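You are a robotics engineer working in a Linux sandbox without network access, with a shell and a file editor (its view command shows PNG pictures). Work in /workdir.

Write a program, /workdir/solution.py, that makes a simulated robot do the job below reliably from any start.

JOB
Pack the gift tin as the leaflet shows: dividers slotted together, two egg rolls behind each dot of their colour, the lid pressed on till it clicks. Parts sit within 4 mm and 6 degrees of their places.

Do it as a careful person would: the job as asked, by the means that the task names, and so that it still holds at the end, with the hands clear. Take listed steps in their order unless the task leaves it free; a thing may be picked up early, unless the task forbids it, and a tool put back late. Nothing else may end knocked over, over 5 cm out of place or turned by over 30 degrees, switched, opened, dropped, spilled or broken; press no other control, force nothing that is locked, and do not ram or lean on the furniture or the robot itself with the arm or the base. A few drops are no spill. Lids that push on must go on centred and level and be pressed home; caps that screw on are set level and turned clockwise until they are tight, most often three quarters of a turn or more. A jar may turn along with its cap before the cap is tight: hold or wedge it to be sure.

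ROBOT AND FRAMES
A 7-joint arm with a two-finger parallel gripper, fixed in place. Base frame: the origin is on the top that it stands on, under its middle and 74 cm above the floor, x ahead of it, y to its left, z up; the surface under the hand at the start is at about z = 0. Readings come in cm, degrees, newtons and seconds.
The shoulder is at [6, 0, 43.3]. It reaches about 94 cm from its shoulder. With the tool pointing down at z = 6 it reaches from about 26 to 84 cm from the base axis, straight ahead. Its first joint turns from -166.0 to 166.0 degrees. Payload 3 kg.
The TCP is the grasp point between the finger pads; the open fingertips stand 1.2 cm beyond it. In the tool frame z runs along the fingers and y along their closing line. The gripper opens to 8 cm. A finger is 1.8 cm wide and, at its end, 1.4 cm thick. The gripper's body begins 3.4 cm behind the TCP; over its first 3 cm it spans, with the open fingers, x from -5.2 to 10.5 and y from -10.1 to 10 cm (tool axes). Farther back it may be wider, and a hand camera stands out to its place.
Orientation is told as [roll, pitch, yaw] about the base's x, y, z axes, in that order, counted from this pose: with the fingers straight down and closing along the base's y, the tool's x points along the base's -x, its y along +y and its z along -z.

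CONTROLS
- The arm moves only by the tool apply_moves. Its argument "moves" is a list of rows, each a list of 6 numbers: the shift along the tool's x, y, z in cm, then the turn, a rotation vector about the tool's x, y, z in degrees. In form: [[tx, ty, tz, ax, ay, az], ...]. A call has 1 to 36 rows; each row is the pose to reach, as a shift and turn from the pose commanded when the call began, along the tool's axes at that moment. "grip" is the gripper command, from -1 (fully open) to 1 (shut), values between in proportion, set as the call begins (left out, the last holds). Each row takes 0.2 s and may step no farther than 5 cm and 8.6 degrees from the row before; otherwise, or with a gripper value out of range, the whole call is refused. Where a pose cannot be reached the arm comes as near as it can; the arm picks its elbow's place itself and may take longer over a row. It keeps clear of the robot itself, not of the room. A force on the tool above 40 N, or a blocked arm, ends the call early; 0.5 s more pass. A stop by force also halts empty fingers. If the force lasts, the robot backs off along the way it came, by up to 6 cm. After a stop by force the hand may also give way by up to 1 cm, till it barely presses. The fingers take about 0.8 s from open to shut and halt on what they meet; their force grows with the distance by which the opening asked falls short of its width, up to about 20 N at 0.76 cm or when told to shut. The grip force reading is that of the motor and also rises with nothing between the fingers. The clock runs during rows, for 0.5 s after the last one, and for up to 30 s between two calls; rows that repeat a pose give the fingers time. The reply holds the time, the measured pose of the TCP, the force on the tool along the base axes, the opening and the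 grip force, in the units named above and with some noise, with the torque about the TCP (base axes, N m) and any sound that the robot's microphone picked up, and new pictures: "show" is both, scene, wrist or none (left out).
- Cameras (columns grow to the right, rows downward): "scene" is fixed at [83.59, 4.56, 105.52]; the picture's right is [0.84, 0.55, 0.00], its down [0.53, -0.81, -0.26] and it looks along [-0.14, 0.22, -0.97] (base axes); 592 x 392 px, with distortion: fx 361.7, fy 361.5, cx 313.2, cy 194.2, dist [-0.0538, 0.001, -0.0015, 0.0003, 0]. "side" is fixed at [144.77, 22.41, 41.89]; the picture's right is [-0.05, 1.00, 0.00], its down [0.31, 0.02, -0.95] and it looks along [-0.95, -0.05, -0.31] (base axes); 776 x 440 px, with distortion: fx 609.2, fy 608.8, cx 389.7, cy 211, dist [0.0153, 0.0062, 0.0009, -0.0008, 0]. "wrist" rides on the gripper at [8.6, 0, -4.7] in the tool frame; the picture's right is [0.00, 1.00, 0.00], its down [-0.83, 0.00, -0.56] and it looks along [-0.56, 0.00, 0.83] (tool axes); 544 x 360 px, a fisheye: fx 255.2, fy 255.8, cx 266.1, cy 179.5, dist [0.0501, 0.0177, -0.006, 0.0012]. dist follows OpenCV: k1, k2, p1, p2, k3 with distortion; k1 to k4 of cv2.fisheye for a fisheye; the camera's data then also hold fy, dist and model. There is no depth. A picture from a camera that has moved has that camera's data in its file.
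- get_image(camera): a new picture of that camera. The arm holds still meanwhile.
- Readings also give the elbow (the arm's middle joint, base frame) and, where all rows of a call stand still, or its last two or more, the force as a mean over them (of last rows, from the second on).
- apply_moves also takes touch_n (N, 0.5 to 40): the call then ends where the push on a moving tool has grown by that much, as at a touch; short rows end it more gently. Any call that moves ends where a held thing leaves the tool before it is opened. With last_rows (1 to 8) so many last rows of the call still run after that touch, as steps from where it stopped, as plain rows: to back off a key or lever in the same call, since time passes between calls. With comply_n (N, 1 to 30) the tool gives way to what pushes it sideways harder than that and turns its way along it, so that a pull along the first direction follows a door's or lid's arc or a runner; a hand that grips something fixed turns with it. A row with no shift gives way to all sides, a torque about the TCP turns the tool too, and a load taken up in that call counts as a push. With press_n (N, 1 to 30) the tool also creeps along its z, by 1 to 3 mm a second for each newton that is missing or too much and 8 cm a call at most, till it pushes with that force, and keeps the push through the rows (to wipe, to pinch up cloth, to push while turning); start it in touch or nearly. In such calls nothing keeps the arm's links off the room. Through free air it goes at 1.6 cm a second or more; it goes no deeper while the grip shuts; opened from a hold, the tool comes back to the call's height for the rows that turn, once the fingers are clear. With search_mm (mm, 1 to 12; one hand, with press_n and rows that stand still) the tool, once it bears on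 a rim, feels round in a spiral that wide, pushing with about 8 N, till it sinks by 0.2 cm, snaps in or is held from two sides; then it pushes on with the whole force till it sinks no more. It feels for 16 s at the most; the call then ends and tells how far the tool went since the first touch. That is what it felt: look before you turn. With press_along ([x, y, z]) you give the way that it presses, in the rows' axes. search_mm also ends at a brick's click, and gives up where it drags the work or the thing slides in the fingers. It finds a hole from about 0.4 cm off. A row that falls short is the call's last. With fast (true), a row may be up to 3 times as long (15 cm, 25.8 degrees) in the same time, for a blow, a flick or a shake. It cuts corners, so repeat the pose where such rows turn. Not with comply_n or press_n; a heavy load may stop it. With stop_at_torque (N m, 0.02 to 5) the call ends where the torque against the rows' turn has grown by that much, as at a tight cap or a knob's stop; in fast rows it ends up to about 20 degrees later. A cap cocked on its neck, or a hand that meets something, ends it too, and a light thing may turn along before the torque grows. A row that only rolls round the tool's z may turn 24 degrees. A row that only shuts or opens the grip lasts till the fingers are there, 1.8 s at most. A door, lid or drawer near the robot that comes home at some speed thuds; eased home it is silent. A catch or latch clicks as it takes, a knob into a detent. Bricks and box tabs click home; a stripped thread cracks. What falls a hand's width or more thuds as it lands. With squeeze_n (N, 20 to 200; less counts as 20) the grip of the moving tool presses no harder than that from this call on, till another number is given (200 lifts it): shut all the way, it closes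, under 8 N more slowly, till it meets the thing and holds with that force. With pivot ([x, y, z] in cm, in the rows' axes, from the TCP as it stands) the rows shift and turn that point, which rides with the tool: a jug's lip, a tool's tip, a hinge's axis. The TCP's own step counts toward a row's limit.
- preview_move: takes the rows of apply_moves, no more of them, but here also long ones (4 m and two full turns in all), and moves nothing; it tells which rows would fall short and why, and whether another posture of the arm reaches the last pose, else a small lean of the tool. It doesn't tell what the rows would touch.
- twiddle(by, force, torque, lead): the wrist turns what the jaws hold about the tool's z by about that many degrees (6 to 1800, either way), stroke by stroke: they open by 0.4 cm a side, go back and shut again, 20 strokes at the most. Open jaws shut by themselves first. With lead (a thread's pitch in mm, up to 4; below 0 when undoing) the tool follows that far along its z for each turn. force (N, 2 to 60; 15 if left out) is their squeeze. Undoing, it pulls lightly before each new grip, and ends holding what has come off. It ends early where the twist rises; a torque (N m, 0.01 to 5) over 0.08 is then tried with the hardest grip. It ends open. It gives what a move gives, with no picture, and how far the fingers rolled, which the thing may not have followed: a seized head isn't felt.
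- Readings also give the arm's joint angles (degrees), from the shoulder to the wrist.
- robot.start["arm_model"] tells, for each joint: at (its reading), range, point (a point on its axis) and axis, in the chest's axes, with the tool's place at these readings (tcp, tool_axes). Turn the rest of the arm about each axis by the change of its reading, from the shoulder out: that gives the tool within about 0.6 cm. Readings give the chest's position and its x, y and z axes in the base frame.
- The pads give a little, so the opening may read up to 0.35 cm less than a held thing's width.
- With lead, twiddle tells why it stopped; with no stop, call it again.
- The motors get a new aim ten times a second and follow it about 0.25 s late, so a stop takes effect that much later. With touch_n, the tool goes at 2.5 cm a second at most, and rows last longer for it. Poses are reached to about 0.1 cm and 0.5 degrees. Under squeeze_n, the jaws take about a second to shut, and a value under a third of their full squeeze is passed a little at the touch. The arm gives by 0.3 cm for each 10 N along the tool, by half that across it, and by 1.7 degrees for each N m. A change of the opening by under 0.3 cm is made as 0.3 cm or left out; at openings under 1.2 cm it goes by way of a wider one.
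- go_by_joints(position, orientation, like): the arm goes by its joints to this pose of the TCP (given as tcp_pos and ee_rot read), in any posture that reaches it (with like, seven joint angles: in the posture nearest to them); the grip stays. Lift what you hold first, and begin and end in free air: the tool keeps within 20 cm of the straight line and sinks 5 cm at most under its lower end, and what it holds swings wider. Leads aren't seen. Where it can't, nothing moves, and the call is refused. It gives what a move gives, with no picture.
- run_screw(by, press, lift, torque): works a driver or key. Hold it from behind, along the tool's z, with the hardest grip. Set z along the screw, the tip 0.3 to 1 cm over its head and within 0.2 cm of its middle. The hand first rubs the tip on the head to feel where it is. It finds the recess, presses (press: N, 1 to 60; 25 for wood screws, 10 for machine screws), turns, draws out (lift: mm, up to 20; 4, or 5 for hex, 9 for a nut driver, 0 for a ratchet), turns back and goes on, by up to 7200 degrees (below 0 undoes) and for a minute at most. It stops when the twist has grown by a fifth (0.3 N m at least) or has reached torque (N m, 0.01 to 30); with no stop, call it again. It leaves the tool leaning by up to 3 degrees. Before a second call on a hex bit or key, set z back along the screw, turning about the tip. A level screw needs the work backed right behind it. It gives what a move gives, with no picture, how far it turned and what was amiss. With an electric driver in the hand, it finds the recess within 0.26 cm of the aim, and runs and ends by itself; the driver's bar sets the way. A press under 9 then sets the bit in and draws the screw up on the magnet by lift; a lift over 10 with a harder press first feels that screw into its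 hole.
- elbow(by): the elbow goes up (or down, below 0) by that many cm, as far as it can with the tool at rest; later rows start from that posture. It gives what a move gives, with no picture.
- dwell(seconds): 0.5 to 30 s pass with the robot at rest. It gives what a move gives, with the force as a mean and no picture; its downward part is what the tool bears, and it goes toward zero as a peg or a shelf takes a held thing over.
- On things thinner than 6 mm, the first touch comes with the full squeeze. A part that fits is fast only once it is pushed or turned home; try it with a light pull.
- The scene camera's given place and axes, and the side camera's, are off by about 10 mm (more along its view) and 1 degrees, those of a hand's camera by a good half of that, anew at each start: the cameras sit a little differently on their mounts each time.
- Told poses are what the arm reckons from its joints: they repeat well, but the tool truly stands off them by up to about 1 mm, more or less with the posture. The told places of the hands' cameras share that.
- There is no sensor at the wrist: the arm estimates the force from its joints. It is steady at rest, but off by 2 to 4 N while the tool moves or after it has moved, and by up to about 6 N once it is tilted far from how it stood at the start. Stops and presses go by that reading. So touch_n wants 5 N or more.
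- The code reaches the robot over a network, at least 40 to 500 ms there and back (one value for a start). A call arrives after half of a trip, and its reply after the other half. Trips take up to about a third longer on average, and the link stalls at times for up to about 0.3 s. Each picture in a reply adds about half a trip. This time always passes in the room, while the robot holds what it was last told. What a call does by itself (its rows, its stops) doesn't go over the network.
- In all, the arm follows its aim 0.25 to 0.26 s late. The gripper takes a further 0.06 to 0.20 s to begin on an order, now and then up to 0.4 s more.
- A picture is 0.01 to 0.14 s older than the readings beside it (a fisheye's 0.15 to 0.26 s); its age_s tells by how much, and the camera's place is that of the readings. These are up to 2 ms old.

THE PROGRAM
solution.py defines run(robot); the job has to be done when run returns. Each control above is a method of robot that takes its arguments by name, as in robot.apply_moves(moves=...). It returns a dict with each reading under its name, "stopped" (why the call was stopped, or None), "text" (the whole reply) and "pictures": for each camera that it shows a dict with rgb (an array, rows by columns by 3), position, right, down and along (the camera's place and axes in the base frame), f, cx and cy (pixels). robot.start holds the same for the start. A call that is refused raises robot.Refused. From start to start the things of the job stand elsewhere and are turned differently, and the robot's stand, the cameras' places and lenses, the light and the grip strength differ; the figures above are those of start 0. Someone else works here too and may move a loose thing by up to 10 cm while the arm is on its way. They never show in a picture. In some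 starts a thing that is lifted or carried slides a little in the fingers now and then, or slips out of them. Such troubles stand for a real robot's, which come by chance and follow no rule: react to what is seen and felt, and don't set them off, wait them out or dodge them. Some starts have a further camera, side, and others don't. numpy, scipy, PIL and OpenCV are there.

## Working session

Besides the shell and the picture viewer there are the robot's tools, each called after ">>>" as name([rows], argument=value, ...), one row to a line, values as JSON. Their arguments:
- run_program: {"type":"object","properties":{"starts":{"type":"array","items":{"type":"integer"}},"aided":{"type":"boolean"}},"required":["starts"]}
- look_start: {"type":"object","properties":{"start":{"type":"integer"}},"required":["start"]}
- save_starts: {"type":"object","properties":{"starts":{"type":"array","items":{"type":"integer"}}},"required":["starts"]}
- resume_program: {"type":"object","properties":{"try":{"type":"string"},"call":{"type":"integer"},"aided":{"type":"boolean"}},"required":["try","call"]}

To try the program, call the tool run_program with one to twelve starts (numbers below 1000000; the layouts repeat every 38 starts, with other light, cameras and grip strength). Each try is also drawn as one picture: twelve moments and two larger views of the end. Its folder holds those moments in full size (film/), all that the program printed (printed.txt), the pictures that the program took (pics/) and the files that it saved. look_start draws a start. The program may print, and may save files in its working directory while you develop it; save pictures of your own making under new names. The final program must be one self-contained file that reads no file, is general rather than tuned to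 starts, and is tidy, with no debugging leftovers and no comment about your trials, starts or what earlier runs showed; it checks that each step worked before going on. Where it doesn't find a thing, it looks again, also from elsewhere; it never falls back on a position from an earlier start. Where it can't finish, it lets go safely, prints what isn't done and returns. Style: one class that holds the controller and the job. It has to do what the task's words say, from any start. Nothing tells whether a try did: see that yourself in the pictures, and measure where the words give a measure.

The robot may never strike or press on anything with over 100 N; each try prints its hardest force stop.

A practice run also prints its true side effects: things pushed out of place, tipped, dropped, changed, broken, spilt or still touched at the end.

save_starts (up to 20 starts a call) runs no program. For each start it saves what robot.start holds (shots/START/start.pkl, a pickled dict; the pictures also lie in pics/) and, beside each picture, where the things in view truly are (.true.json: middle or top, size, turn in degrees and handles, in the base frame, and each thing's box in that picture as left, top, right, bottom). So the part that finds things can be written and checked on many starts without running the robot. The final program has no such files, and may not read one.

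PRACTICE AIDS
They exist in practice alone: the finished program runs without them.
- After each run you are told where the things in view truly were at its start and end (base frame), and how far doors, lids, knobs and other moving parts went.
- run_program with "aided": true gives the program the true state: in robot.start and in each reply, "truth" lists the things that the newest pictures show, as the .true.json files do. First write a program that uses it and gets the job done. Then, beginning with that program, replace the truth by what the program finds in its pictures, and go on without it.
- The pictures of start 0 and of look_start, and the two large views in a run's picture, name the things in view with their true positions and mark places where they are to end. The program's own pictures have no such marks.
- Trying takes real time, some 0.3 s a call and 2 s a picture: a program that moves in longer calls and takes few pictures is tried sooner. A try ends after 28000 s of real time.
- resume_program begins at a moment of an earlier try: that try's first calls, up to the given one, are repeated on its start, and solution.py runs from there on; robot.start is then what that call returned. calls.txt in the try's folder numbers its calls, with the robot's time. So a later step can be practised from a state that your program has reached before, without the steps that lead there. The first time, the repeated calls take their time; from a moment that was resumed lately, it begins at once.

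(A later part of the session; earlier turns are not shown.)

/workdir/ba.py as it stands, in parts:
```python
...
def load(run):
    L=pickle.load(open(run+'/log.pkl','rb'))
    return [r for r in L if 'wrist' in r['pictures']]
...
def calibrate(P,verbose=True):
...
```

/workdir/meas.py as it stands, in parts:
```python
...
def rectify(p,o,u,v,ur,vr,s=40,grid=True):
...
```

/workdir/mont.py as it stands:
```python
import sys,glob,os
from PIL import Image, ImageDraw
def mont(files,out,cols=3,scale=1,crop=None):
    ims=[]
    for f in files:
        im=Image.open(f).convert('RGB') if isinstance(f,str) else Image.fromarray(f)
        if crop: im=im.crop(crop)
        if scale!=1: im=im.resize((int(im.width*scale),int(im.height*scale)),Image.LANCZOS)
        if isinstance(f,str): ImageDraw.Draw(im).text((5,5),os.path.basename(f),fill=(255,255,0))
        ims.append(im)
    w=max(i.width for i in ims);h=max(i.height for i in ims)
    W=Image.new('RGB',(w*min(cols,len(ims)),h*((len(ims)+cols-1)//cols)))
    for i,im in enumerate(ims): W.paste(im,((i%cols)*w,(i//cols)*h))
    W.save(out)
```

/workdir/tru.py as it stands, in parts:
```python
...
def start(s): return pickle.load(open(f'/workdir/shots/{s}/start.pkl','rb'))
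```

View /workdir/v/a.png

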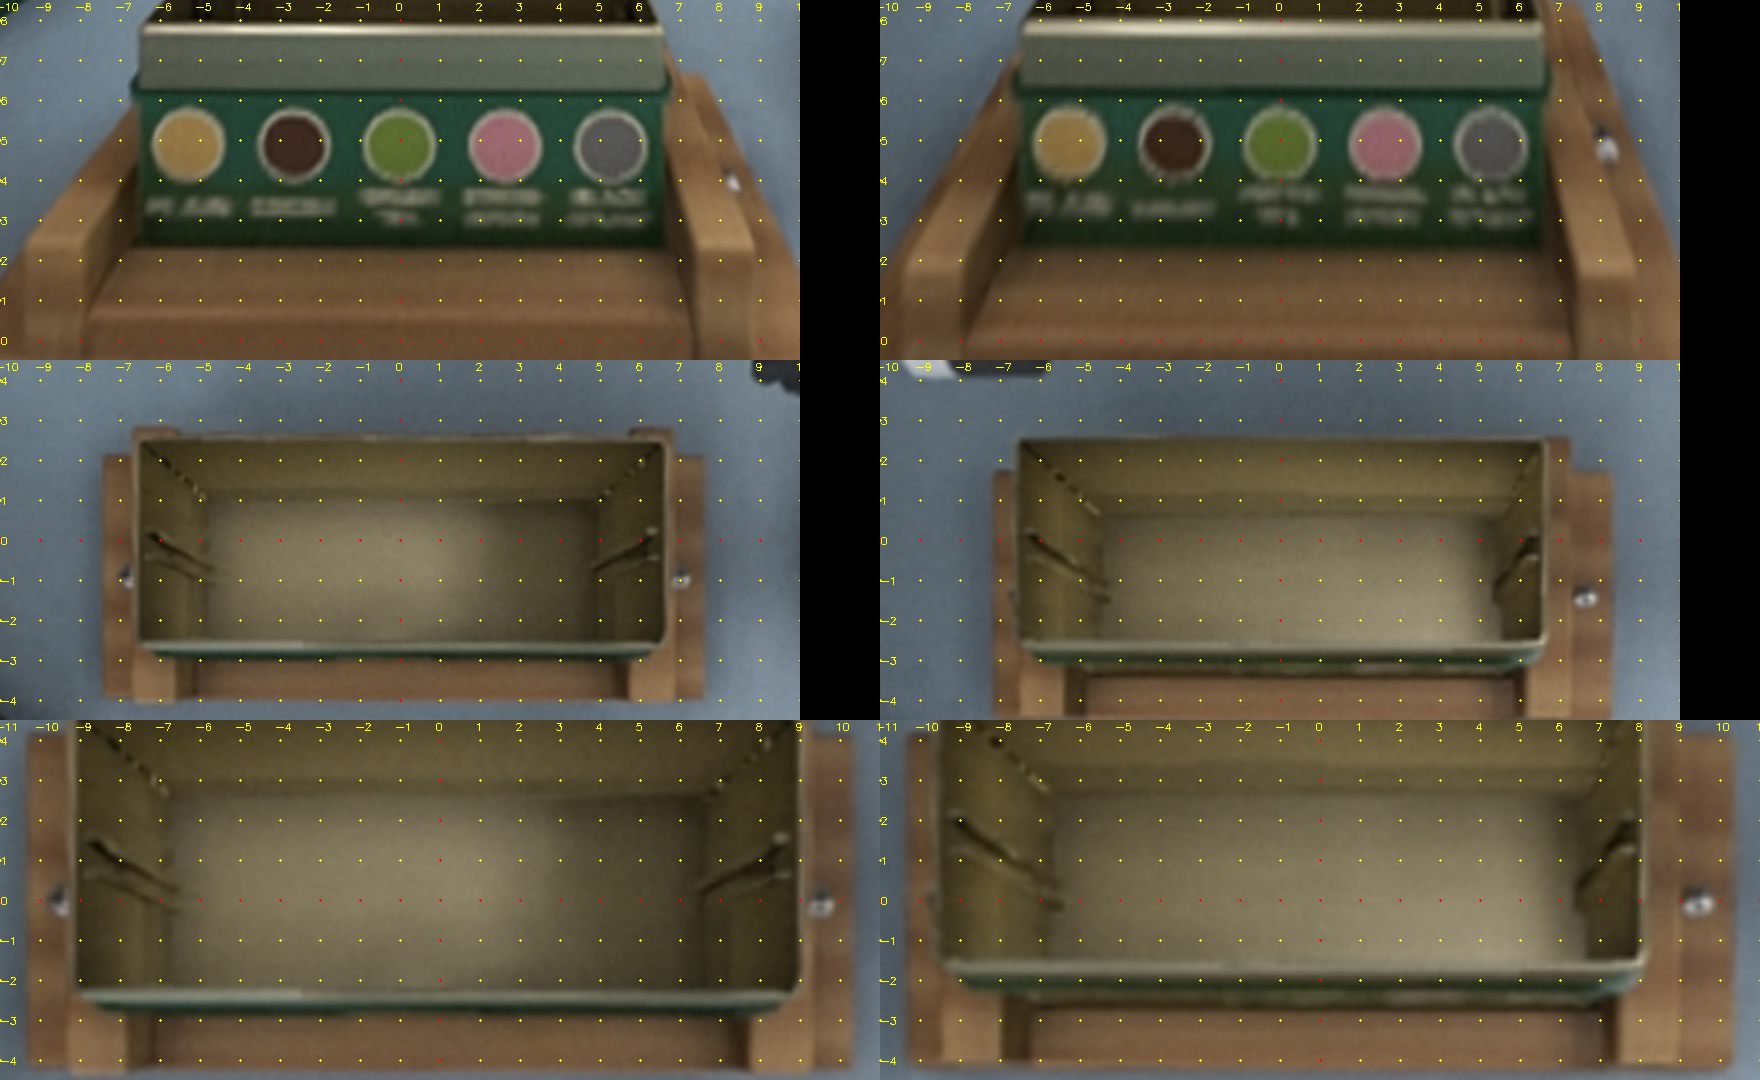

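```bash
cd /workdir; cat > xlib.py <<'E'
import numpy as np, pickle
from scipy.spatial.transform import Rotation as Rot
R0=np.diag([-1.,1,-1])
def rot(v): return Rot.from_rotvec(np.radians(v)).as_matrix()
def rz(a): return rot([0,0,a])
def ori(yaw,tilt=0): return rz(yaw)@rot([0,-tilt,0])@R0
class X:
    def __init__(s,robot):
        s.r=robot; s.st=robot.start; s.sync(); s.log=[]
    def sync(s):
        s.p=np.array(s.st['tcp_pos'],float); s.R=Rot.from_euler('xyz',s.st['ee_rot'],degrees=True).as_matrix()@R0
    def rows(s,p,R,step=4.5,ang=8):
        d=s.R.T@(np.array(p)-s.p); w=np.degrees(Rot.from_matrix(s.R.T@R).as_rotvec())
        n=int(max(1,np.ceil(np.linalg.norm(d)/step),np.ceil(np.linalg.norm(w)/ang)))
        return [list(np.r_[d,w]*(i+1)/n) for i in range(n)]
    def pr(s,tag):
        t=s.st; print(tag,t['clock'],t['tcp_pos'],t['ee_rot'],'F',t['force'],'w',t['grip_width'],t['gripper_force'],t['stopped'],t['joint angles'],{k:v for k,v in t.items() if k not in('clock','tcp_pos','ee_rot','force','grip_width','gripper_force','stopped','joint angles','text','pictures','truth','elbow','chest position','chest axes','torque','arm_model')})
    def go(s,p,R=None,step=4.5,hold=1,**k):
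        if R is None: R=s.R
        rows=s.rows(p,R,step); rows+= [rows[-1]]*hold
        s.st=s.r.apply_moves(moves=rows,**k); s.p=np.array(p,float); s.R=R
        s.pr('go %s'%np.round(p,2))
        if s.st['stopped']: s.sync()
    def grip(s,w,n=2,**k):
        s.st=s.r.apply_moves(moves=[[0]*6]*n,grip=float(np.clip(1-w/4,-1,1)),**k); s.pr('grip %s'%w)
    def jgo(s,p,R,like=None):
        e=Rot.from_matrix(R@R0).as_euler('xyz',degrees=True)
        k={} if like is None else dict(like=list(map(float,like)))
        s.st=s.r.go_by_joints(position=list(map(float,p)),orientation=list(e),**k); s.p=np.array(p,float); s.R=R; s.pr('jgo %s'%np.round(p,2))
    def shot(s,name,cams=('wrist',),wait=0.6):
        if wait: s.st=s.r.dwell(seconds=wait)
        for c in cams:
            r=s.r.get_image(camera=c); r['name']=name; r['st']={k:v for k,v in s.st.items() if k!='pictures'}; s.log.append(r)
        pickle.dump(s.log,open('log.pkl','wb'))
        return r
    def tell(s,r,key,near=None):
        for t in r.get('truth',[]):
            if key in t['name'] and (near is None or np.hypot(*(np.array(t['centre'][:2])-near[:2]))<9): print('   TRUTH',t['name'],t['centre'],t['yaw'],t['tilt'],t['foot_top_z'])
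    def look(s,name,target,yaw,h,tilt=0):
        R=ori(yaw,tilt); c=np.array([8.6,0,-4.7]); a=R@np.array([-.56,0,.83])
        s.go(np.array(target,float)-a*h-R@c,R); return s.shot(name)
E
cat xlib.py > solution.py; cat >> solution.py <<'E'
def run(robot):
    x=X(robot); T=robot.start['truth']
    tin=np.array([52.97,26.96,0]); ty=0.2; Rt=rz(ty)
    x.go([50,22,28],ori(0),hold=0)
    for i in range(5): x.st=robot.dwell(seconds=0.5); x.pr('dwell')
    t=tin+[0,0,6]
    x.look('tin',t,0,18,-20); x.look('tin',t,45,18,-10); x.look('tin',t,90,16,0); x.look('tin',t,90,18,-25); x.look('tin',t,135,18,-10); x.look('tin',t,0,18,0); x.look('tin',t,-50,18,-15)
    x.go([45,22,25],ori(-33))
    L=np.array([33.8,22.7,0]); R=ori(-33)
    x.grip(2.4); x.go(L+[0,0,14],R); x.shot('preL'); x.go(L+[0,0,8.3],R,step=2); x.shot('atL')
    x.grip(0,squeeze_n=20); x.shot('gripL'); x.go(L+[0,0,19],R,step=2); r=x.shot('heldL'); x.tell(r,'long')
    R=ori(ty); x.go(tin+[0,0,19],R); x.go(tin+[0,0,15.6],R,step=2); r=x.shot('hoverL',('wrist','side')); x.tell(r,'long')
    for z in (14.3,13.3,11,8.8,8.2):
        x.go(tin+[0,0,z],R,step=0.5,touch_n=6)
        if x.st['stopped']: break
    r=x.shot('inL'); x.tell(r,'long')
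    x.grip(1.3); x.go(tin+[0,0,16],R,step=2); r=x.shot('doneL'); x.tell(r,'long')
    x.look('tinL',t,90,18,-10); x.look('tinL',t,45,18,-10)
    S=[np.array(a) for a in ([34.4,12.1,0],[30.9,14.4,0])]
    for k,s in enumerate(S):
        R=ori(57); x.go([x.p[0],x.p[1],20],R); x.go(s+[0,0,20],R); x.grip(2.0); x.go(s+[0,0,13],R); x.shot('preS'); x.go(s+[0,0,8.6],R,step=2); x.shot('atS')
        x.grip(0); x.shot('gripS'); x.go(s+[0,0,19],R,step=2); r=x.shot('heldS'); x.tell(r,'short',s)
        c=tin+Rt@[(-1.5+k)*2.64,0,0]; R=ori(90+ty); x.go(c+[0,0,19],R); x.go(c+[0,0,17],R,step=2); r=x.shot('hoverS',('wrist','side')); x.tell(r,'short',tin)
        for z in (15.5,14,12,10.4):
            x.go(c+[0,0,z],R,step=0.5,touch_n=6)
            if x.st['stopped']: break
        r=x.shot('inS'); x.tell(r,'short',tin)
        x.grip(1.3); x.go(c+[0,0,16],R,step=2); r=x.shot('doneS'); x.tell(r,'short',tin)
        x.grip(0); x.go(c+[0,0,12.2],R,step=2);  x.go(c+[0,0,9.8],R,step=0.3,touch_n=8); x.go(c+[0,0,16],R,step=2); r=x.shot('pushS'); x.tell(r,'divider',tin)
    for k,s in enumerate([np.array([74.7,25.1,0]),np.array([70.9,27.6,0])]):
        R=ori(-33); x.go([x.p[0],x.p[1],22],R); x.go(s+[0,0,22],R); x.grip(3.4); x.go(s+[0,0,13],R); x.shot('preR'); x.go(s+[0,0,8.8],R,step=2); x.shot('atR')
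        if k==0: x.grip(0)
        else:
            x.grip(2.3); x.grip(2.0-0.05);x.grip(1.6)
        x.shot('gripR'); x.go(s+[0,0,20],R,step=2); r=x.shot('heldR'); x.tell(r,'roll',s)
        c=tin+Rt@[-5.25+2.63*k,1.3,0]; R=ori(ty); x.go(c+[0,0,20],R); x.go(c+[0,0,17.6],R,step=2); r=x.shot('hoverR',('wrist','side')); x.tell(r,'roll',tin)
        for z in (16,14,11.2):
            x.go(c+[0,0,z],R,step=0.5,touch_n=6)
            if x.st['stopped']: break
        r=x.shot('inR'); x.tell(r,'roll',tin)
        x.grip(3); x.go(c+[0,0,18],R,step=2); r=x.shot('doneR'); x.tell(r,'roll',tin)
    s=np.array([25.5,36,0]); R=ori(0); x.grip(8); x.go([x.p[0],x.p[1],22],R); x.go(s+[0,0,22],R); x.go(s+[0,0,9],R); x.shot('preD'); x.go(s+[0,0,2.9],R,step=2); x.shot('atD')
    x.grip(0); x.shot('gripD'); x.go(s+[0,0,20],R,step=2); r=x.shot('heldD'); x.tell(r,'lid')
    R=ori(ty); x.go(tin+[0,0,20],R); x.go(tin+[0,0,13.5],R,step=2); r=x.shot('hoverD',('wrist','side')); x.tell(r,'lid')
    for z in (11.5,10.5,10,9.6,9.3,9.0,8.7,8.4):
        x.go(tin+[0,0,z],R,step=0.3,touch_n=20); r=x.shot('inD'); x.tell(r,'lid')
    x.grip(8); x.go(tin+[0,0,20],R,step=2); r=x.shot('doneD',('wrist','side')); x.tell(r,'lid')
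E
```

```text
(no output)
```

>>> run_program(starts=[0], aided=true)

```text
start 0: the program ran to its end; ended at 255 s after 238 calls; force stops 0; side effects: none; picture: runs/005_start0/film.png
truly, at the start (base frame, cm): long divider middle [33.8, 22.7, 5.1], turned -33.0 degrees; short divider middle [23.9, 19.1, 5.1], turned 57.0 degrees; short divider middle [27.4, 16.8, 5.1], turned 57.0 degrees; short divider middle [30.9, 14.4, 5.1], turned 57.0 degrees; short divider middle [34.4, 12.1, 5.1], turned 57.0 degrees; plain egg roll middle [81.6, 27.1, 5.1], turned -124.0 degrees; plain egg roll middle [74.7, 25.1, 5.1], turned -77.0 degrees; cocoa egg roll middle [86.3, 17.5, 5.1], turned -30.0 degrees; cocoa egg roll middle [73.9, 32.2, 5.1], turned 17.0 degrees; green tea egg roll middle [70.9, 27.6, 5.1], turned 64.0 degrees; green tea egg roll middle [85.4, 24.5, 5.1], turned 111.0 degrees; strawberry egg roll middle [78.6, 22.6, 5.1], turned 158.0 degrees; strawberry egg roll middle [89.2, 22.0, 5.1], turned -155.0 degrees; black sesame egg roll middle [77.7, 29.6, 5.1], turned -108.0 degrees; black sesame egg roll middle [82.4, 20.0, 5.1], turned -61.0 degrees; gift tin lid middle [25.5, 36.0, 2.2], turned 0.0 degrees
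truly, at the end (base frame, cm): long divider middle [53.4, 28.6, 8.5], turned 26.0 degrees; short divider middle [23.9, 19.0, 5.1], turned 57.0 degrees; short divider middle [27.4, 16.7, 5.1], turned 57.0 degrees; short divider middle [30.9, 14.4, 5.1], turned 57.0 degrees; short divider middle [44.5, 24.2, 4.6], turned 97.0 degrees; plain egg roll middle [81.6, 27.1, 5.1], turned -124.0 degrees; plain egg roll middle [74.7, 25.1, 5.1], turned -77.0 degrees; cocoa egg roll middle [86.3, 17.5, 5.1], turned -30.0 degrees; cocoa egg roll middle [73.9, 32.2, 5.1], turned 17.0 degrees; green tea egg roll middle [70.9, 27.6, 5.1], turned 64.0 degrees; green tea egg roll middle [85.4, 24.5, 5.1], turned 111.0 degrees; strawberry egg roll middle [78.6, 22.6, 5.1], turned 158.0 degrees; strawberry egg roll middle [89.2, 22.0, 5.1], turned -155.0 degrees; black sesame egg roll middle [77.7, 29.6, 5.1], turned -108.0 degrees; black sesame egg roll middle [82.4, 20.0, 5.1], turned -61.0 degrees; gift tin lid middle [25.5, 36.0, 2.2], turned 0.0 degrees
allow a turn about the tool's z of": [60.0, -280.0]}
   TRUTH gift tin lid [25.5, 36.0, 2.2] 0.0 0 [0.0, 4.3]
go [52.97 26.96 10.5 ] 234.0 [53.0, 26.94, 18.89] [0.0, 0.2, 0.2] F [0.0, 0.5, 0.7] w 0.0 15.6 None [139.5, -62.8, -107.2, 122.6, -73.9, 62.2, 73.7] {"joints allow a turn about the tool's z of": [60.0, -280.0]}
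   TRUTH gift tin lid [25.5, 36.0, 2.2] 0.0 0 [0.0, 4.3]
go [52.97 26.96 10.  ] 236.5 [52.97, 26.96, 18.38] [0.0, 0.2, 0.2] F [0.9, 0.4, 0.4] w 0.0 15.9 None [139.9, -63.1, -107.8, 122.5, -74.4, 61.8, 73.9] {"joints allow a turn about the tool's z of": [60.0, -280.0]}
   TRUTH gift tin lid [25.5, 36.0, 2.2] 0.0 0 [0.0, 4.3]
go [52.97 26.96  9.6 ] 239.0 [52.96, 26.98, 18.01] [0.0, 0.2, 0.2] F [0.5, -0.3, -0.2] w 0.0 15.9 None [140.1, -63.3, -108.3, 122.4, -74.7, 61.5, 74.1] {"joints allow a turn about the tool's z of": [60.0, -280.0]}
   TRUTH gift tin lid [25.5, 36.0, 2.2] 0.0 0 [0.0, 4.3]
go [52.97 26.96  9.3 ] 241.3 [52.96, 26.98, 17.73] [0.0, 0.2, 0.2] F [0.7, -0.5, 0.4] w 0.0 15.2 None [140.3, -63.5, -108.7, 122.3, -75.0, 61.3, 74.2] {"joints allow a turn about the tool's z of": [60.0, -280.0]}
   TRUTH gift tin lid [25.5, 36.0, 2.2] 0.0 0 [0.0, 4.3]
go [52.97 26.96  9.  ] 243.8 [52.97, 26.94, 17.38] [0.0, 0.2, 0.2] F [0.8, 0.1, -0.3] w 0.0 15.6 None [140.5, -63.7, -109.1, 122.3, -75.3, 61.1, 74.3] {"joints allow a turn about the tool's z of": [60.0, -280.0]}
   TRUTH gift tin lid [25.5, 36.0, 2.2] 0.0 0 [0.0, 4.3]
go [52.97 26.96  8.7 ] 246.5 [52.96, 26.95, 17.11] [0.0, 0.2, 0.2] F [0.0, -0.5, -0.3] w 0.0 15.9 None [140.7, -63.9, -109.4, 122.2, -75.6, 60.9, 74.4] {"joints allow a turn about the tool's z of": [60.0, -280.0]}
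   TRUTH gift tin lid [25.5, 36.0, 2.2] 0.0 0 [0.0, 4.3]
go [52.97 26.96  8.4 ] 248.8 [52.95, 26.96, 16.79] [0.0, 0.2, 0.2] F [0.3, -0.7, 0.8] w 0.0 15.4 None [140.9, -64.0, -109.8, 122.1, -75.9, 60.7, 74.5] {"joints allow a turn about the tool's z of": [60.0, -280.0]}
   TRUTH gift tin lid [25.5, 36.0, 2.2] 0.0 0 [0.0, 4.3]
grip 8 251.9 [52.95, 26.96, 16.79] [0.0, 0.2, 0.2] F [0.4, -0.7, 0.8] w 7.99 0.0 None [140.9, -64.0, -109.8, 122.1, -75.9, 60.7, 74.5] {'mean force': [0.35, -0.72, 0.75], "joints allow a turn about the tool's z of": [60.0, -280.0]}
go [52.97 26.96 20.  ] 253.8 [52.91, 26.99, 28.4] [0.0, 0.2, 0.2] F [0.0, -0.9, -1.2] w 7.99 0.1 None [133.9, -57.6, -95.4, 123.2, -64.1, 69.0, 70.3] {"joints allow a turn about the tool's z of": [70.0, -280.0]}
   TRUTH gift tin lid [25.5, 36.0, 2.2] 0.0 0 [0.0, 4.3]
```

```bash
cd /workdir; sed -e "s/{\"joints allow.*//; s/'mean force.*//" runs/005_start0/printed.txt | cut -c1-260 | head -60
```

```text
go [50 22 28] 2.8 [49.97, 21.89, 28.02] [0.0, 0.0, 0.0] F [0.1, -0.4, -1.1] w 8.0 0.0 None [34.2, 4.1, -7.7, 138.6, 1.0, 37.4, 25.8] 
dwell 3.8 [49.96, 21.89, 28.02] [0.0, 0.0, 0.0] F [0.1, -0.4, -1.2] w 8.0 0.0 None [34.2, 4.1, -7.7, 138.6, 1.0, 37.4, 25.8] {
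dwell 4.9 [49.97, 21.89, 28.02] [0.0, 0.0, 0.0] F [0.1, -0.4, -1.2] w 8.0 0.1 None [34.2, 4.1, -7.7, 138.6, 1.0, 37.4, 25.8] {
dwell 6.0 [49.97, 21.89, 28.02] [0.0, 0.0, 0.0] F [0.1, -0.4, -1.2] w 8.0 0.0 None [34.2, 4.1, -7.7, 138.6, 1.0, 37.4, 25.8] {
dwell 7.0 [49.96, 21.89, 28.02] [0.0, 0.0, 0.0] F [0.2, -0.4, -1.1] w 8.0 0.0 None [34.2, 4.1, -7.7, 138.6, 1.0, 37.4, 25.8] {
dwell 8.1 [49.97, 21.89, 28.02] [0.0, 0.0, 0.0] F [0.1, -0.4, -1.1] w 8.0 0.0 None [34.2, 4.1, -7.7, 138.6, 1.0, 37.4, 25.8] {
go [55.08 26.96 16.13] 9.8 [55.06, 26.92, 16.16] [0.1, 20.0, 0.0] F [-0.8, 0.6, -0.5] w 8.0 0.0 None [30.9, 34.7, -4.7, 109.3, 14.2, 55.0, 16.5] 
go [53.2  27.19 16.34] 13.8 [53.14, 27.15, 16.33] [0.2, 10.1, 45.1] F [0.7, 0.2, -0.6] w 8.0 0.1 None [31.9, 29.0, -1.5, 120.2, -2.5, 40.7, -12.5] 
go [52.97 26.6  14.58] 17.1 [52.93, 26.62, 14.63] [0.0, -0.1, 90.0] F [0.0, -0.3, -0.4] w 8.0 0.1 None [20.2, 28.6, 8.3, 128.0, -9.8, 23.9, -53.6] 
go [52.97 29.95 15.91] 20.0 [52.95, 29.93, 15.91] [-0.1, 25.2, 90.0] F [0.3, -1.7, 0.0] w 8.0 0.2 None [38.9, 34.0, -1.6, 112.0, -24.1, 52.5, -34.6] 
go [52.74 27.19 16.34] 23.2 [52.69, 27.16, 16.38] [-0.3, 10.2, 134.8] F [-0.2, -0.9, -0.2] w 8.0 0.1 None [24.5, 25.9, 5.5, 128.8, -29.6, 25.3, -78.6] 
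go [51.49 26.96 16.24] 28.7 [51.48, 26.93, 16.23] [0.0, -0.1, -0.2] F [-0.1, 0.2, 0.2] w 8.0 0.0 None [40.6, 25.1, -9.0, 130.8, 9.1, 24.5, 24.4] 
go [53.75 26.02 16.27] 32.1 [53.74, 26.01, 16.32] [0.0, 15.0, -50.1] F [0.3, 1.0, 0.7] w 8.0 0.0 None [34.3, 27.9, -7.7, 123.5, 31.7, 36.5, 50.5] 
go [45 22 25] 34.8 [45.0, 22.06, 24.98] [0.0, 0.0, -33.0] F [0.2, -0.2, -1.0] w 8.0 0.1 None [45.5, 2.2, -15.8, 147.4, 1.1, 30.5, 61.7] 
grip 2.4 36.4 [45.0, 22.06, 24.96] [0.0, 0.0, -33.0] F [0.3, -0.1, -0.9] w 2.42 0.0 None [45.5, 2.2, -15.8, 147.4, 1.2, 30.5, 61.7] {
go [33.8 22.7 14. ] 37.9 [33.72, 22.69, 14.02] [0.0, 0.0, -33.0] F [0.5, 0.4, -0.4] w 2.42 0.0 None [47.5, 13.4, -5.2, 161.2, 11.9, 5.6, 63.7] 
go [33.8 22.7  8.3] 40.6 [33.81, 22.72, 8.34] [0.0, 0.0, -33.0] F [-0.2, 0.1, -0.9] w 2.42 0.1 None [40.7, 26.6, 2.0, 157.0, 14.5, -3.7, 61.0] 
grip 0 43.2 [33.79, 22.72, 8.34] [0.0, 0.0, -33.0] F [-0.1, 0.1, -0.9] w 0.17 19.8 None [40.7, 26.5, 2.0, 157.1, 14.5, -3.7, 61.0] {
go [33.8 22.7 19. ] 46.5 [33.72, 22.67, 18.99] [-0.1, 0.0, -33.0] F [-0.3, 0.4, -0.8] w 0.17 20.1 None [53.8, 1.6, -14.2, 163.4, 1.5, 15.1, 71.2] 
   TRUTH long divider [33.8, 22.6, 15.7] -33.0 0 [11.9, 19.6]
go [52.97 26.96 19.  ] 49.5 [52.96, 26.93, 18.98] [0.2, -0.2, 0.3] F [-0.2, -0.2, 1.0] w 0.17 20.3 None [40.9, 22.7, -10.4, 129.0, 8.6, 28.7, 23.4] 
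go [52.97 26.96 15.6 ] 50.7 [52.97, 27.01, 15.59] [0.2, -0.1, 0.3] F [0.5, 0.0, 0.0] w 0.17 19.3 None [39.9, 27.5, -9.0, 128.0, 10.1, 24.9, 22.4] 
   TRUTH long divider [53.0, 27.0, 12.3] 0.0 0 [8.5, 16.2]
go [52.97 26.96 14.3 ] 53.5 [52.99, 26.96, 14.47] [0.2, -0.6, 0.3] F [-0.4, -0.1, 3.9] w 0.17 19.7 None [39.6, 29.1, -8.6, 127.8, 10.4, 23.1, 22.3] 
go [52.97 26.96 13.3 ] 54.6 [52.99, 26.99, 14.3] [0.2, -0.7, 0.3] F [-0.5, 0.5, 0.5] w 0.17 19.6 stopped in row 3: the force on the tool changed by as much as was asked; the commanded pose now lies on the row's line, as far along as the tool got [39.6, 29.3, -
   TRUTH long divider [53.3, 27.0, 11.1] 0.0 4 [6.7, 15.4]
grip 1.3 57.2 [52.98, 26.99, 14.3] [0.2, -0.7, 0.4] F [-0.2, 0.5, -0.1] w 1.27 0.0 None [39.6, 29.3, -8.6, 127.9, 10.3, 22.7, 22.3] {
go [52.97 26.96 16.  ] 58.2 [52.95, 26.96, 16.02] [-0.1, -0.3, 0.4] F [0.4, 0.4, -0.3] w 1.27 0.1 None [40.2, 26.8, -9.4, 128.2, 9.4, 25.3, 23.0] 
   TRUTH long divider [52.7, 27.0, 9.7] 1.0 17 [4.1, 15.2]
go [52.97 27.28 16.34] 62.6 [53.02, 27.28, 16.38] [0.2, 9.9, 90.2] F [0.6, -0.5, 0.2] w 1.27 0.1 None [29.4, 27.6, 1.9, 123.5, -16.2, 35.3, -45.3] 
go [53.2  27.19 16.34] 65.9 [53.14, 27.19, 16.33] [0.1, 9.8, 45.2] F [0.3, -0.7, 0.1] w 1.27 0.0 None [31.9, 28.8, -1.5, 120.5, -2.6, 40.3, -12.4] 
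go [53.2  27.19 20.  ] 68.4 [53.17, 27.11, 20.08] [0.1, -0.1, 56.9] F [-0.6, 0.7, 0.2] w 1.27 0.1 None [27.4, 21.2, 2.4, 128.5, -1.5, 30.3, -26.0] 
go [34.4 12.1 20. ] 70.4 [34.4, 12.08, 20.03] [0.1, -0.1, 56.8] F [0.9, 0.8, -1.0] w 1.27 0.1 None [22.3, -7.3, 1.0, 172.3, 0.9, 15.0, -34.5] 
grip 2.0 71.5 [34.39, 12.08, 20.02] [0.1, 0.0, 56.9] F [1.1, 0.9, -0.5] w 1.97 0.1 None [22.3, -7.3, 1.0, 172.3, 0.9, 15.0, -34.4] {
go [34.4 12.1 13. ] 72.7 [34.38, 12.11, 12.99] [0.1, 0.0, 56.8] F [0.8, 1.0, -0.1] w 1.97 0.1 None [22.6, 12.6, 0.4, 169.1, -0.3, -1.7, -33.6] 
go [34.4 12.1  8.6] 75.4 [34.41, 12.09, 8.63] [0.1, 0.0, 56.9] F [0.0, 1.1, -0.2] w 1.97 0.1 None [22.9, 24.7, 0.0, 165.4, -0.4, -10.0, -33.5] 
grip 0 78.0 [34.41, 12.09, 8.64] [0.1, 0.0, 56.8] F [0.1, 0.9, -0.2] w 0.14 19.6 None [22.8, 24.6, 0.0, 165.4, -0.4, -10.0, -33.5] {
go [34.4 12.1 19. ] 81.3 [34.33, 12.07, 19.02] [0.1, 0.0, 56.8] F [0.8, 1.2, -0.7] w 0.14 20.0 None [21.1, -4.6, 2.3, 172.1, 1.3, 12.5, -34.7] 
   TRUTH short divider [27.4, 16.7, 5.1] 57.0 0 [1.2, 8.9]
   TRUTH short divider [30.9, 14.4, 5.1] 57.0 0 [1.2, 8.9]
   TRUTH short divider [34.4, 12.1, 15.4] 57.0 0 [11.6, 19.3]
go [49.01 26.95 19.  ] 84.3 [48.97, 26.92, 18.99] [-0.1, 0.0, 90.2] F [0.4, 0.5, 0.0] w 0.14 20.2 None [28.9, 18.4, 3.0, 135.9, -2.2, 25.7, -56.5] 
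go [49.01 26.95 17.  ] 85.3 [49.04, 26.94, 17.06] [-0.1, 0.0, 90.1] F [0.1, 0.0, 0.1] w 0.14 19.7 None [28.9, 21.3, 2.8, 135.4, -2.7, 23.3, -56.1] 
   TRUTH short divider [49.0, 27.0, 13.5] 90.0 0 [9.6, 17.3]
go [49.01 26.95 15.5 ] 88.0 [49.04, 26.96, 16.57] [-0.2, 0.0, 90.1] F [1.2, -1.1, 1.6] w 0.14 20.2 stopped in row 3: the force on the tool changed by as much as was asked; the commanded pose now lies on the row's line, as far along as the tool got [29.0, 22.1,
   TRUTH short divider [49.1, 27.0, 13.0] 90.0 0 [9.1, 16.8]
grip 1.3 90.4 [48.99, 26.96, 16.54] [-0.1, 0.0, 90.1] F [-0.1, -0.6, 0.3] w 1.25 0.0 None [28.9, 22.1, 2.8, 135.2, -2.9, 22.6, -55.9] {
go [49.01 26.95 16.  ] 91.4 [48.93, 26.92, 15.91] [-0.1, 0.0, 90.1] F [-0.1, -0.6, 0.0] w 1.25 0.0 None [29.0, 23.0, 2.7, 135.2, -3.0, 21.8, -55.8] 
   TRUTH short divider [44.5, 24.2, 4.6] 97.0 151 [1.2, 8.0]
grip 0 93.9 [48.92, 26.92, 15.91] [-0.1, 0.0, 90.6] F [-0.5, -0.3, 0.5] w 0.0 16.2 None [28.8, 23.0, 2.8, 135.2, -3.1, 21.8, -56.2] {
go [49.01 26.95 12.2 ] 95.0 [48.94, 26.94, 12.15] [-0.1, 0.0, 90.6] F [0.5, -0.2, -0.3] w 0.0 15.5 None [29.1, 28.9, 2.4, 133.7, -4.0, 17.4, -55.5] 
go [49.01 26.95  9.8 ] 97.4 [48.95, 26.89, 9.77] [-0.1, 0.0, 90.6] F [0.3, 0.2, 0.5] w 0.0 15.9 None [29.4, 32.7, 2.0, 132.4, -4.5, 14.9, -55.2] 
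go [49.01 26.95 16.  ] 99.0 [48.97, 26.94, 15.9] [-0.1, 0.0, 90.6] F [1.1, 0.6, -0.5] w 0.0 16.3 None [28.0, 23.0, 3.5, 135.1, -3.9, 21.8, -55.7] 
   TRUTH long divider [53.4, 28.6, 8.5] 26.0 45 [3.1, 13.8]
   TRUTH short divider [44.5, 24.2, 4.6] 97.0 151 [1.2, 8.0]
go [49.01 26.95 20.  ] 102.1 [48.99, 26.96, 19.97] [0.2, 0.0, 57.0] F [0.8, -0.4, 0.0] w 0.0 15.8 None [33.9, 17.0, -1.7, 135.8, 1.4, 27.2, -26.0] 
go [30.9 14.4 20. ] 105.0 [30.87, 14.37, 19.99] [0.2, 0.0, 57.1] F [0.8, 0.9, 0.4] w 0.0 16.1 None [73.2, -14.6, -56.3, 173.7, -40.1, 18.8, -0.8] 
grip 2.0 106.4 [30.89, 14.37, 19.99] [0.2, 0.0, 57.1] F [0.8, 0.9, 0.3] w 2.0 0.1 None [73.2, -14.6, -56.3, 173.7, -40.0, 18.8, -0.9] {
go [30.9 14.4 13. ] 107.6 [30.89, 14.38, 17.06] [0.3, 0.1, 57.1] F [0.3, 0.3, 0.1] w 2.0 0.1 None [102.9, -3.6, -81.4, 173.9, -26.0, 7.7, -9.9] {'out of reach, approached as far as the arm can': 'row 1 (row 1: joint 4 at its end (1 is at the shoulder); short b
go [30.9 14.4  8.6] 109.7 [30.9, 14.37, 17.07] [0.3, 0.1, 57.1] F [0.4, 0.2, 0.1] w 2.0 0.1 None [102.8, -3.6, -81.4, 173.9, -26.0, 7.7, -9.8] {'out of reach, approached as far as the arm can': 'row 1 (row 1: joint 4 at its end (1 is at the shoulder); short by
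```

```bash
cd /workdir; cat > lg.py <<'E'
from meas import *
from mont import *
def logs(run,cam='wrist'):
    return [r for r in pickle.load(open(run+'/log.pkl','rb')) if cam in r['pictures']]
E
python3 - <<'E'
from lg import *
L=logs('runs/005_start0'); print([(i,r['name']) for i,r in enumerate(L)])
mont([L[i]['pictures']['wrist']['rgb'] for i in (8,9,10,11,12,13,19,20,21)],'v/a.png',3,1.9,(130,0,430,360))
E
```

```text
[(0, 'tin'), (1, 'tin'), (2, 'tin'), (3, 'tin'), (4, 'tin'), (5, 'tin'), (6, 'tin'), (7, 'preL'), (8, 'atL'), (9, 'gripL'), (10, 'heldL'), (11, 'hoverL'), (12, 'inL'), (13, 'doneL'), (14, 'tinL'), (15, 'tinL'), (16, 'preS'), (17, 'atS'), (18, 'gripS'), (19, 'heldS'), (20, 'hoverS'), (21, 'inS'), (22, 'doneS'), (23, 'pushS'), (24, 'preS'), (25, 'atS'), (26, 'gripS'), (27, 'heldS'), (28, 'hoverS'), (29, 'inS'), (30, 'doneS'), (31, 'pushS'), (32, 'preR'), (33, 'atR'), (34, 'gripR'), (35, 'heldR'), (36, 'hoverR'), (37, 'inR'), (38, 'doneR'), (39, 'preR'), (40, 'atR'), (41, 'gripR'), (42, 'heldR'), (43, 'hoverR'), (44, 'inR'), (45, 'doneR'), (46, 'preD'), (47, 'atD'), (48, 'gripD'), (49, 'heldD'), (50, 'hoverD'), (51, 'inD'), (52, 'inD'), (53, 'inD'), (54, 'inD'), (55, 'inD'), (56, 'inD'), (57, 'inD'), (58, 'inD'), (59, 'doneD')]
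```

View /workdir/v/a.png

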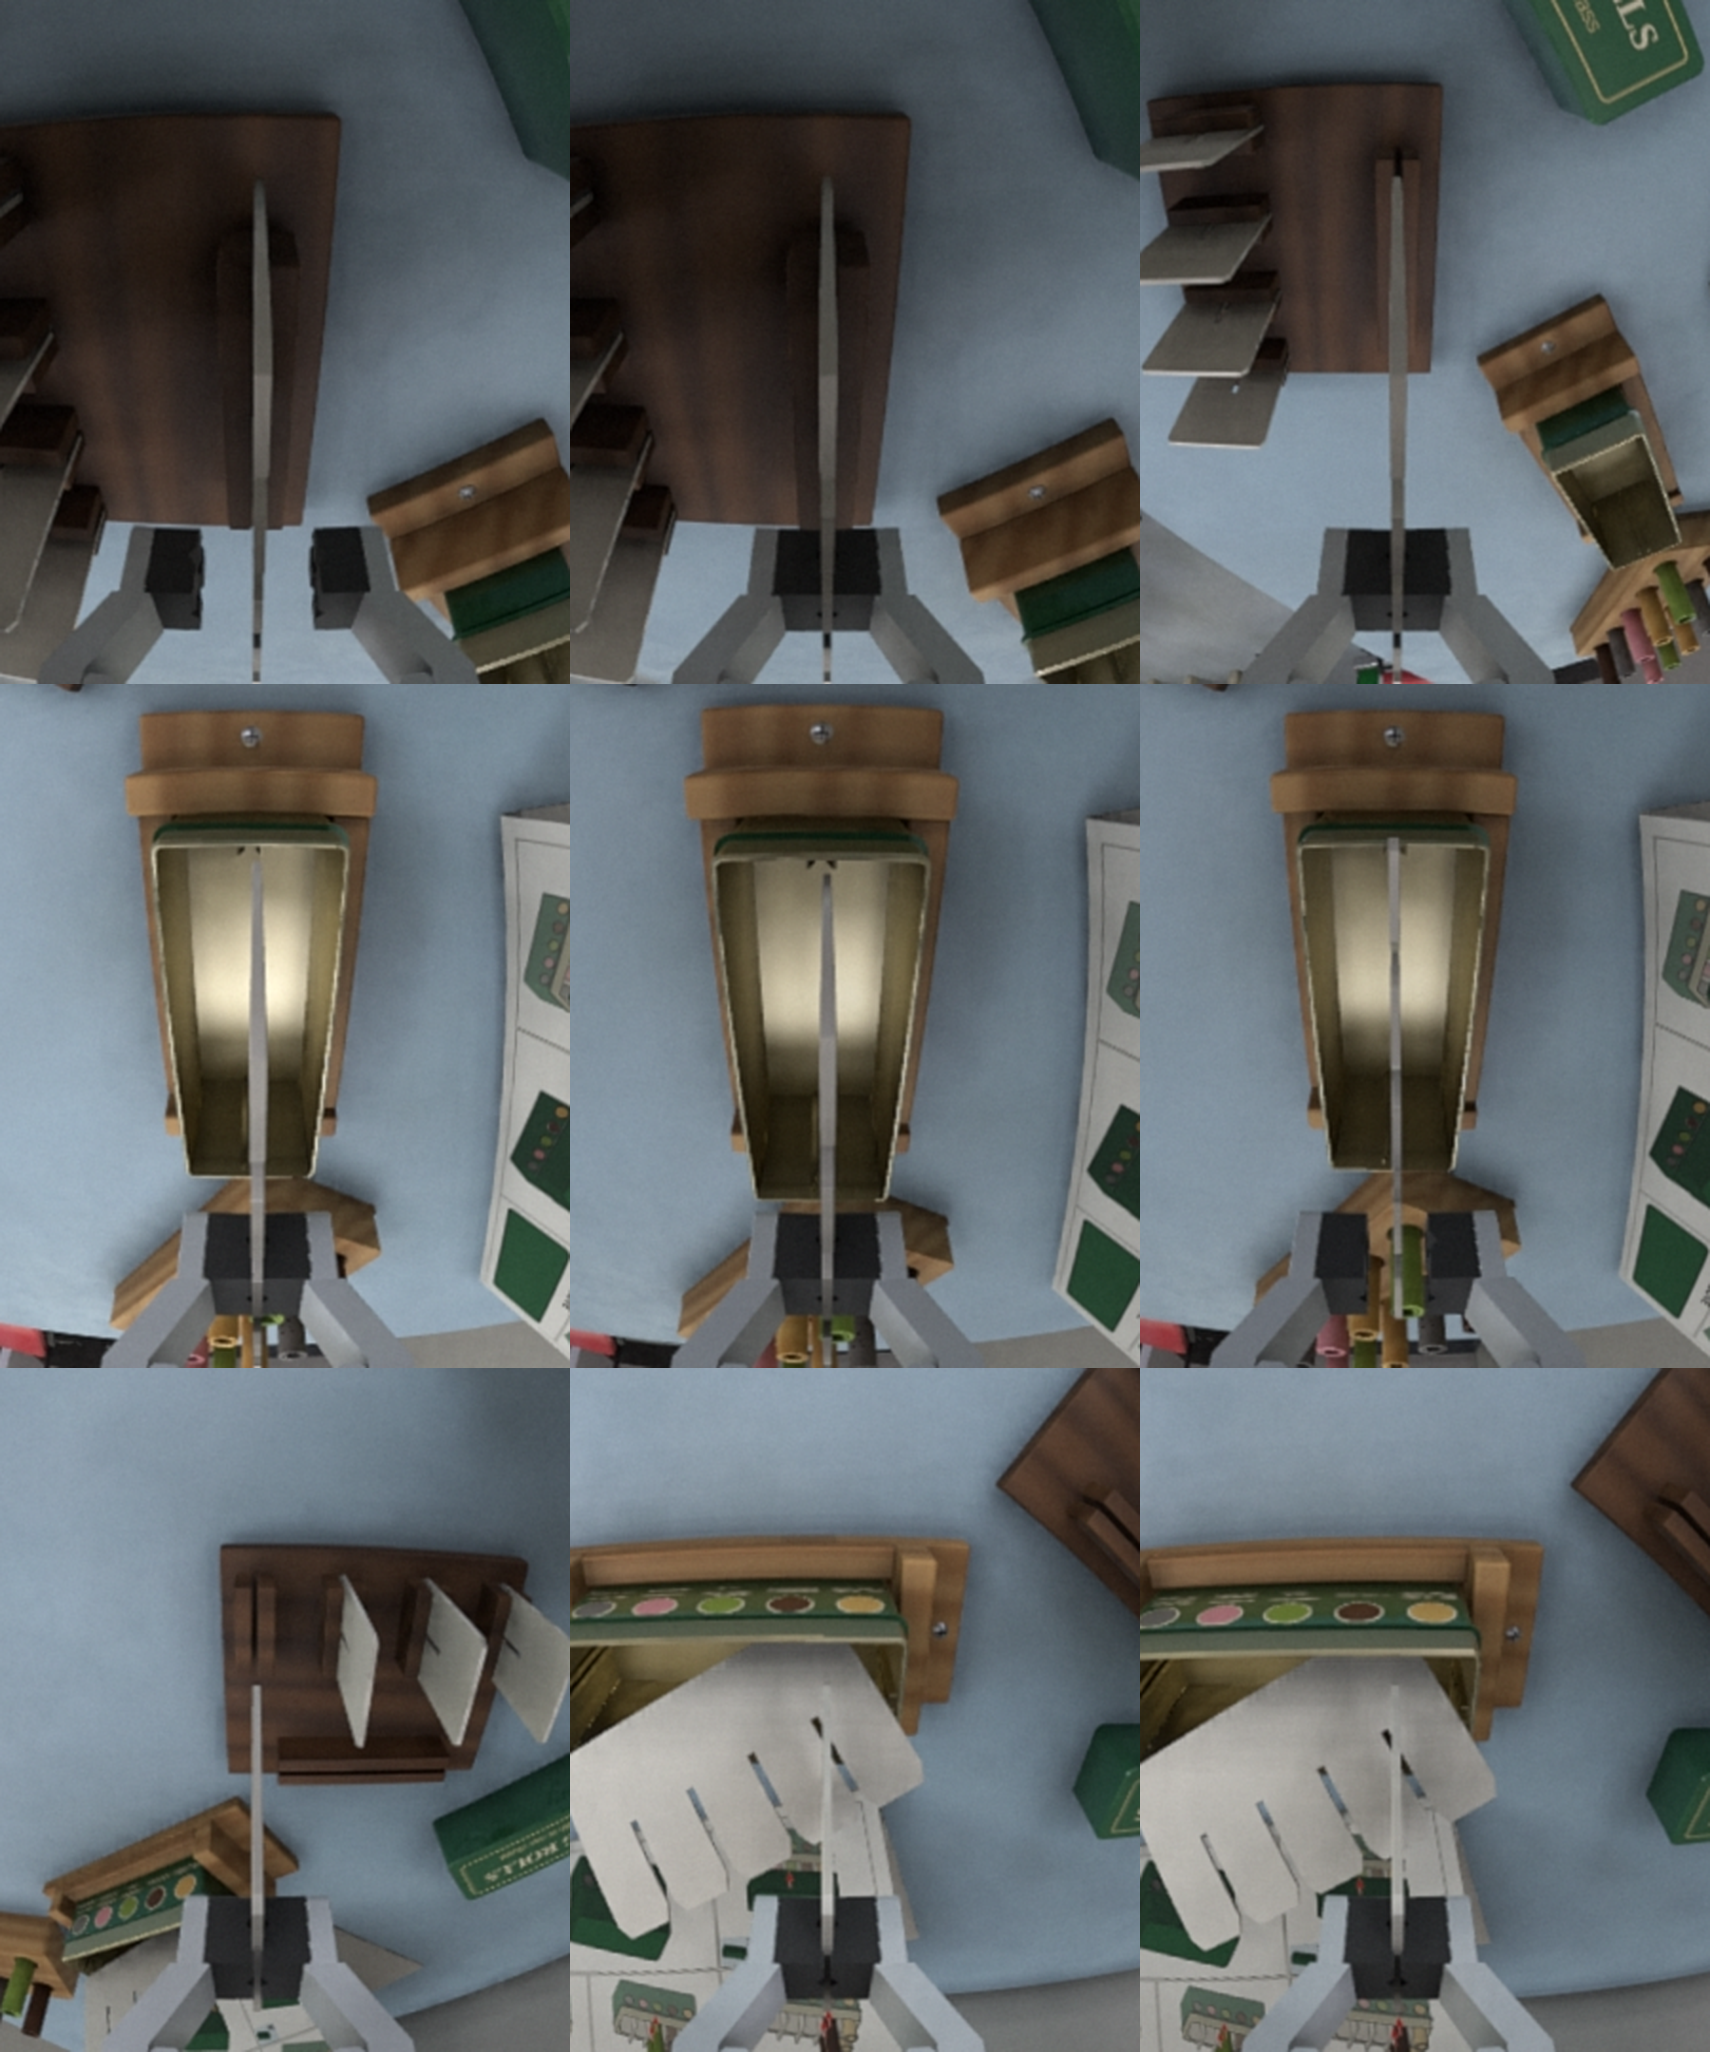

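```bash
cd /workdir; python3 - <<'E'
from lg import *
L=logs('runs/005_start0'); P=[r['pictures']['wrist'] for r in L]
h=calibrate(P[:8]); h2=calibrate([P[i] for i in (0,1,2,3,4,5,6,7,16,24,32,39,46,59)])
P=[fix(p,h) for p in P]
o=np.array([52.97,26.96,0]);R=rz(.2)
ims=[rectify(P[i],o+[0,0,7.68],R[:,0],R[:,1],(-8.5,8.5),(-4,4),50) for i in (0,1,2,3,4,5,6,11)]
mont(ims,'v/a.png',2)
E
```

```text
1358 h [ 0.022 -0.639 -0.758  0.432  0.279  0.227] med 0.5120310594988855 before 2.68108745454432
2755 h [ 0.008 -0.658 -0.568  0.384  0.33   0.108] med 8.1261405818646 before 8.885030208471193
```

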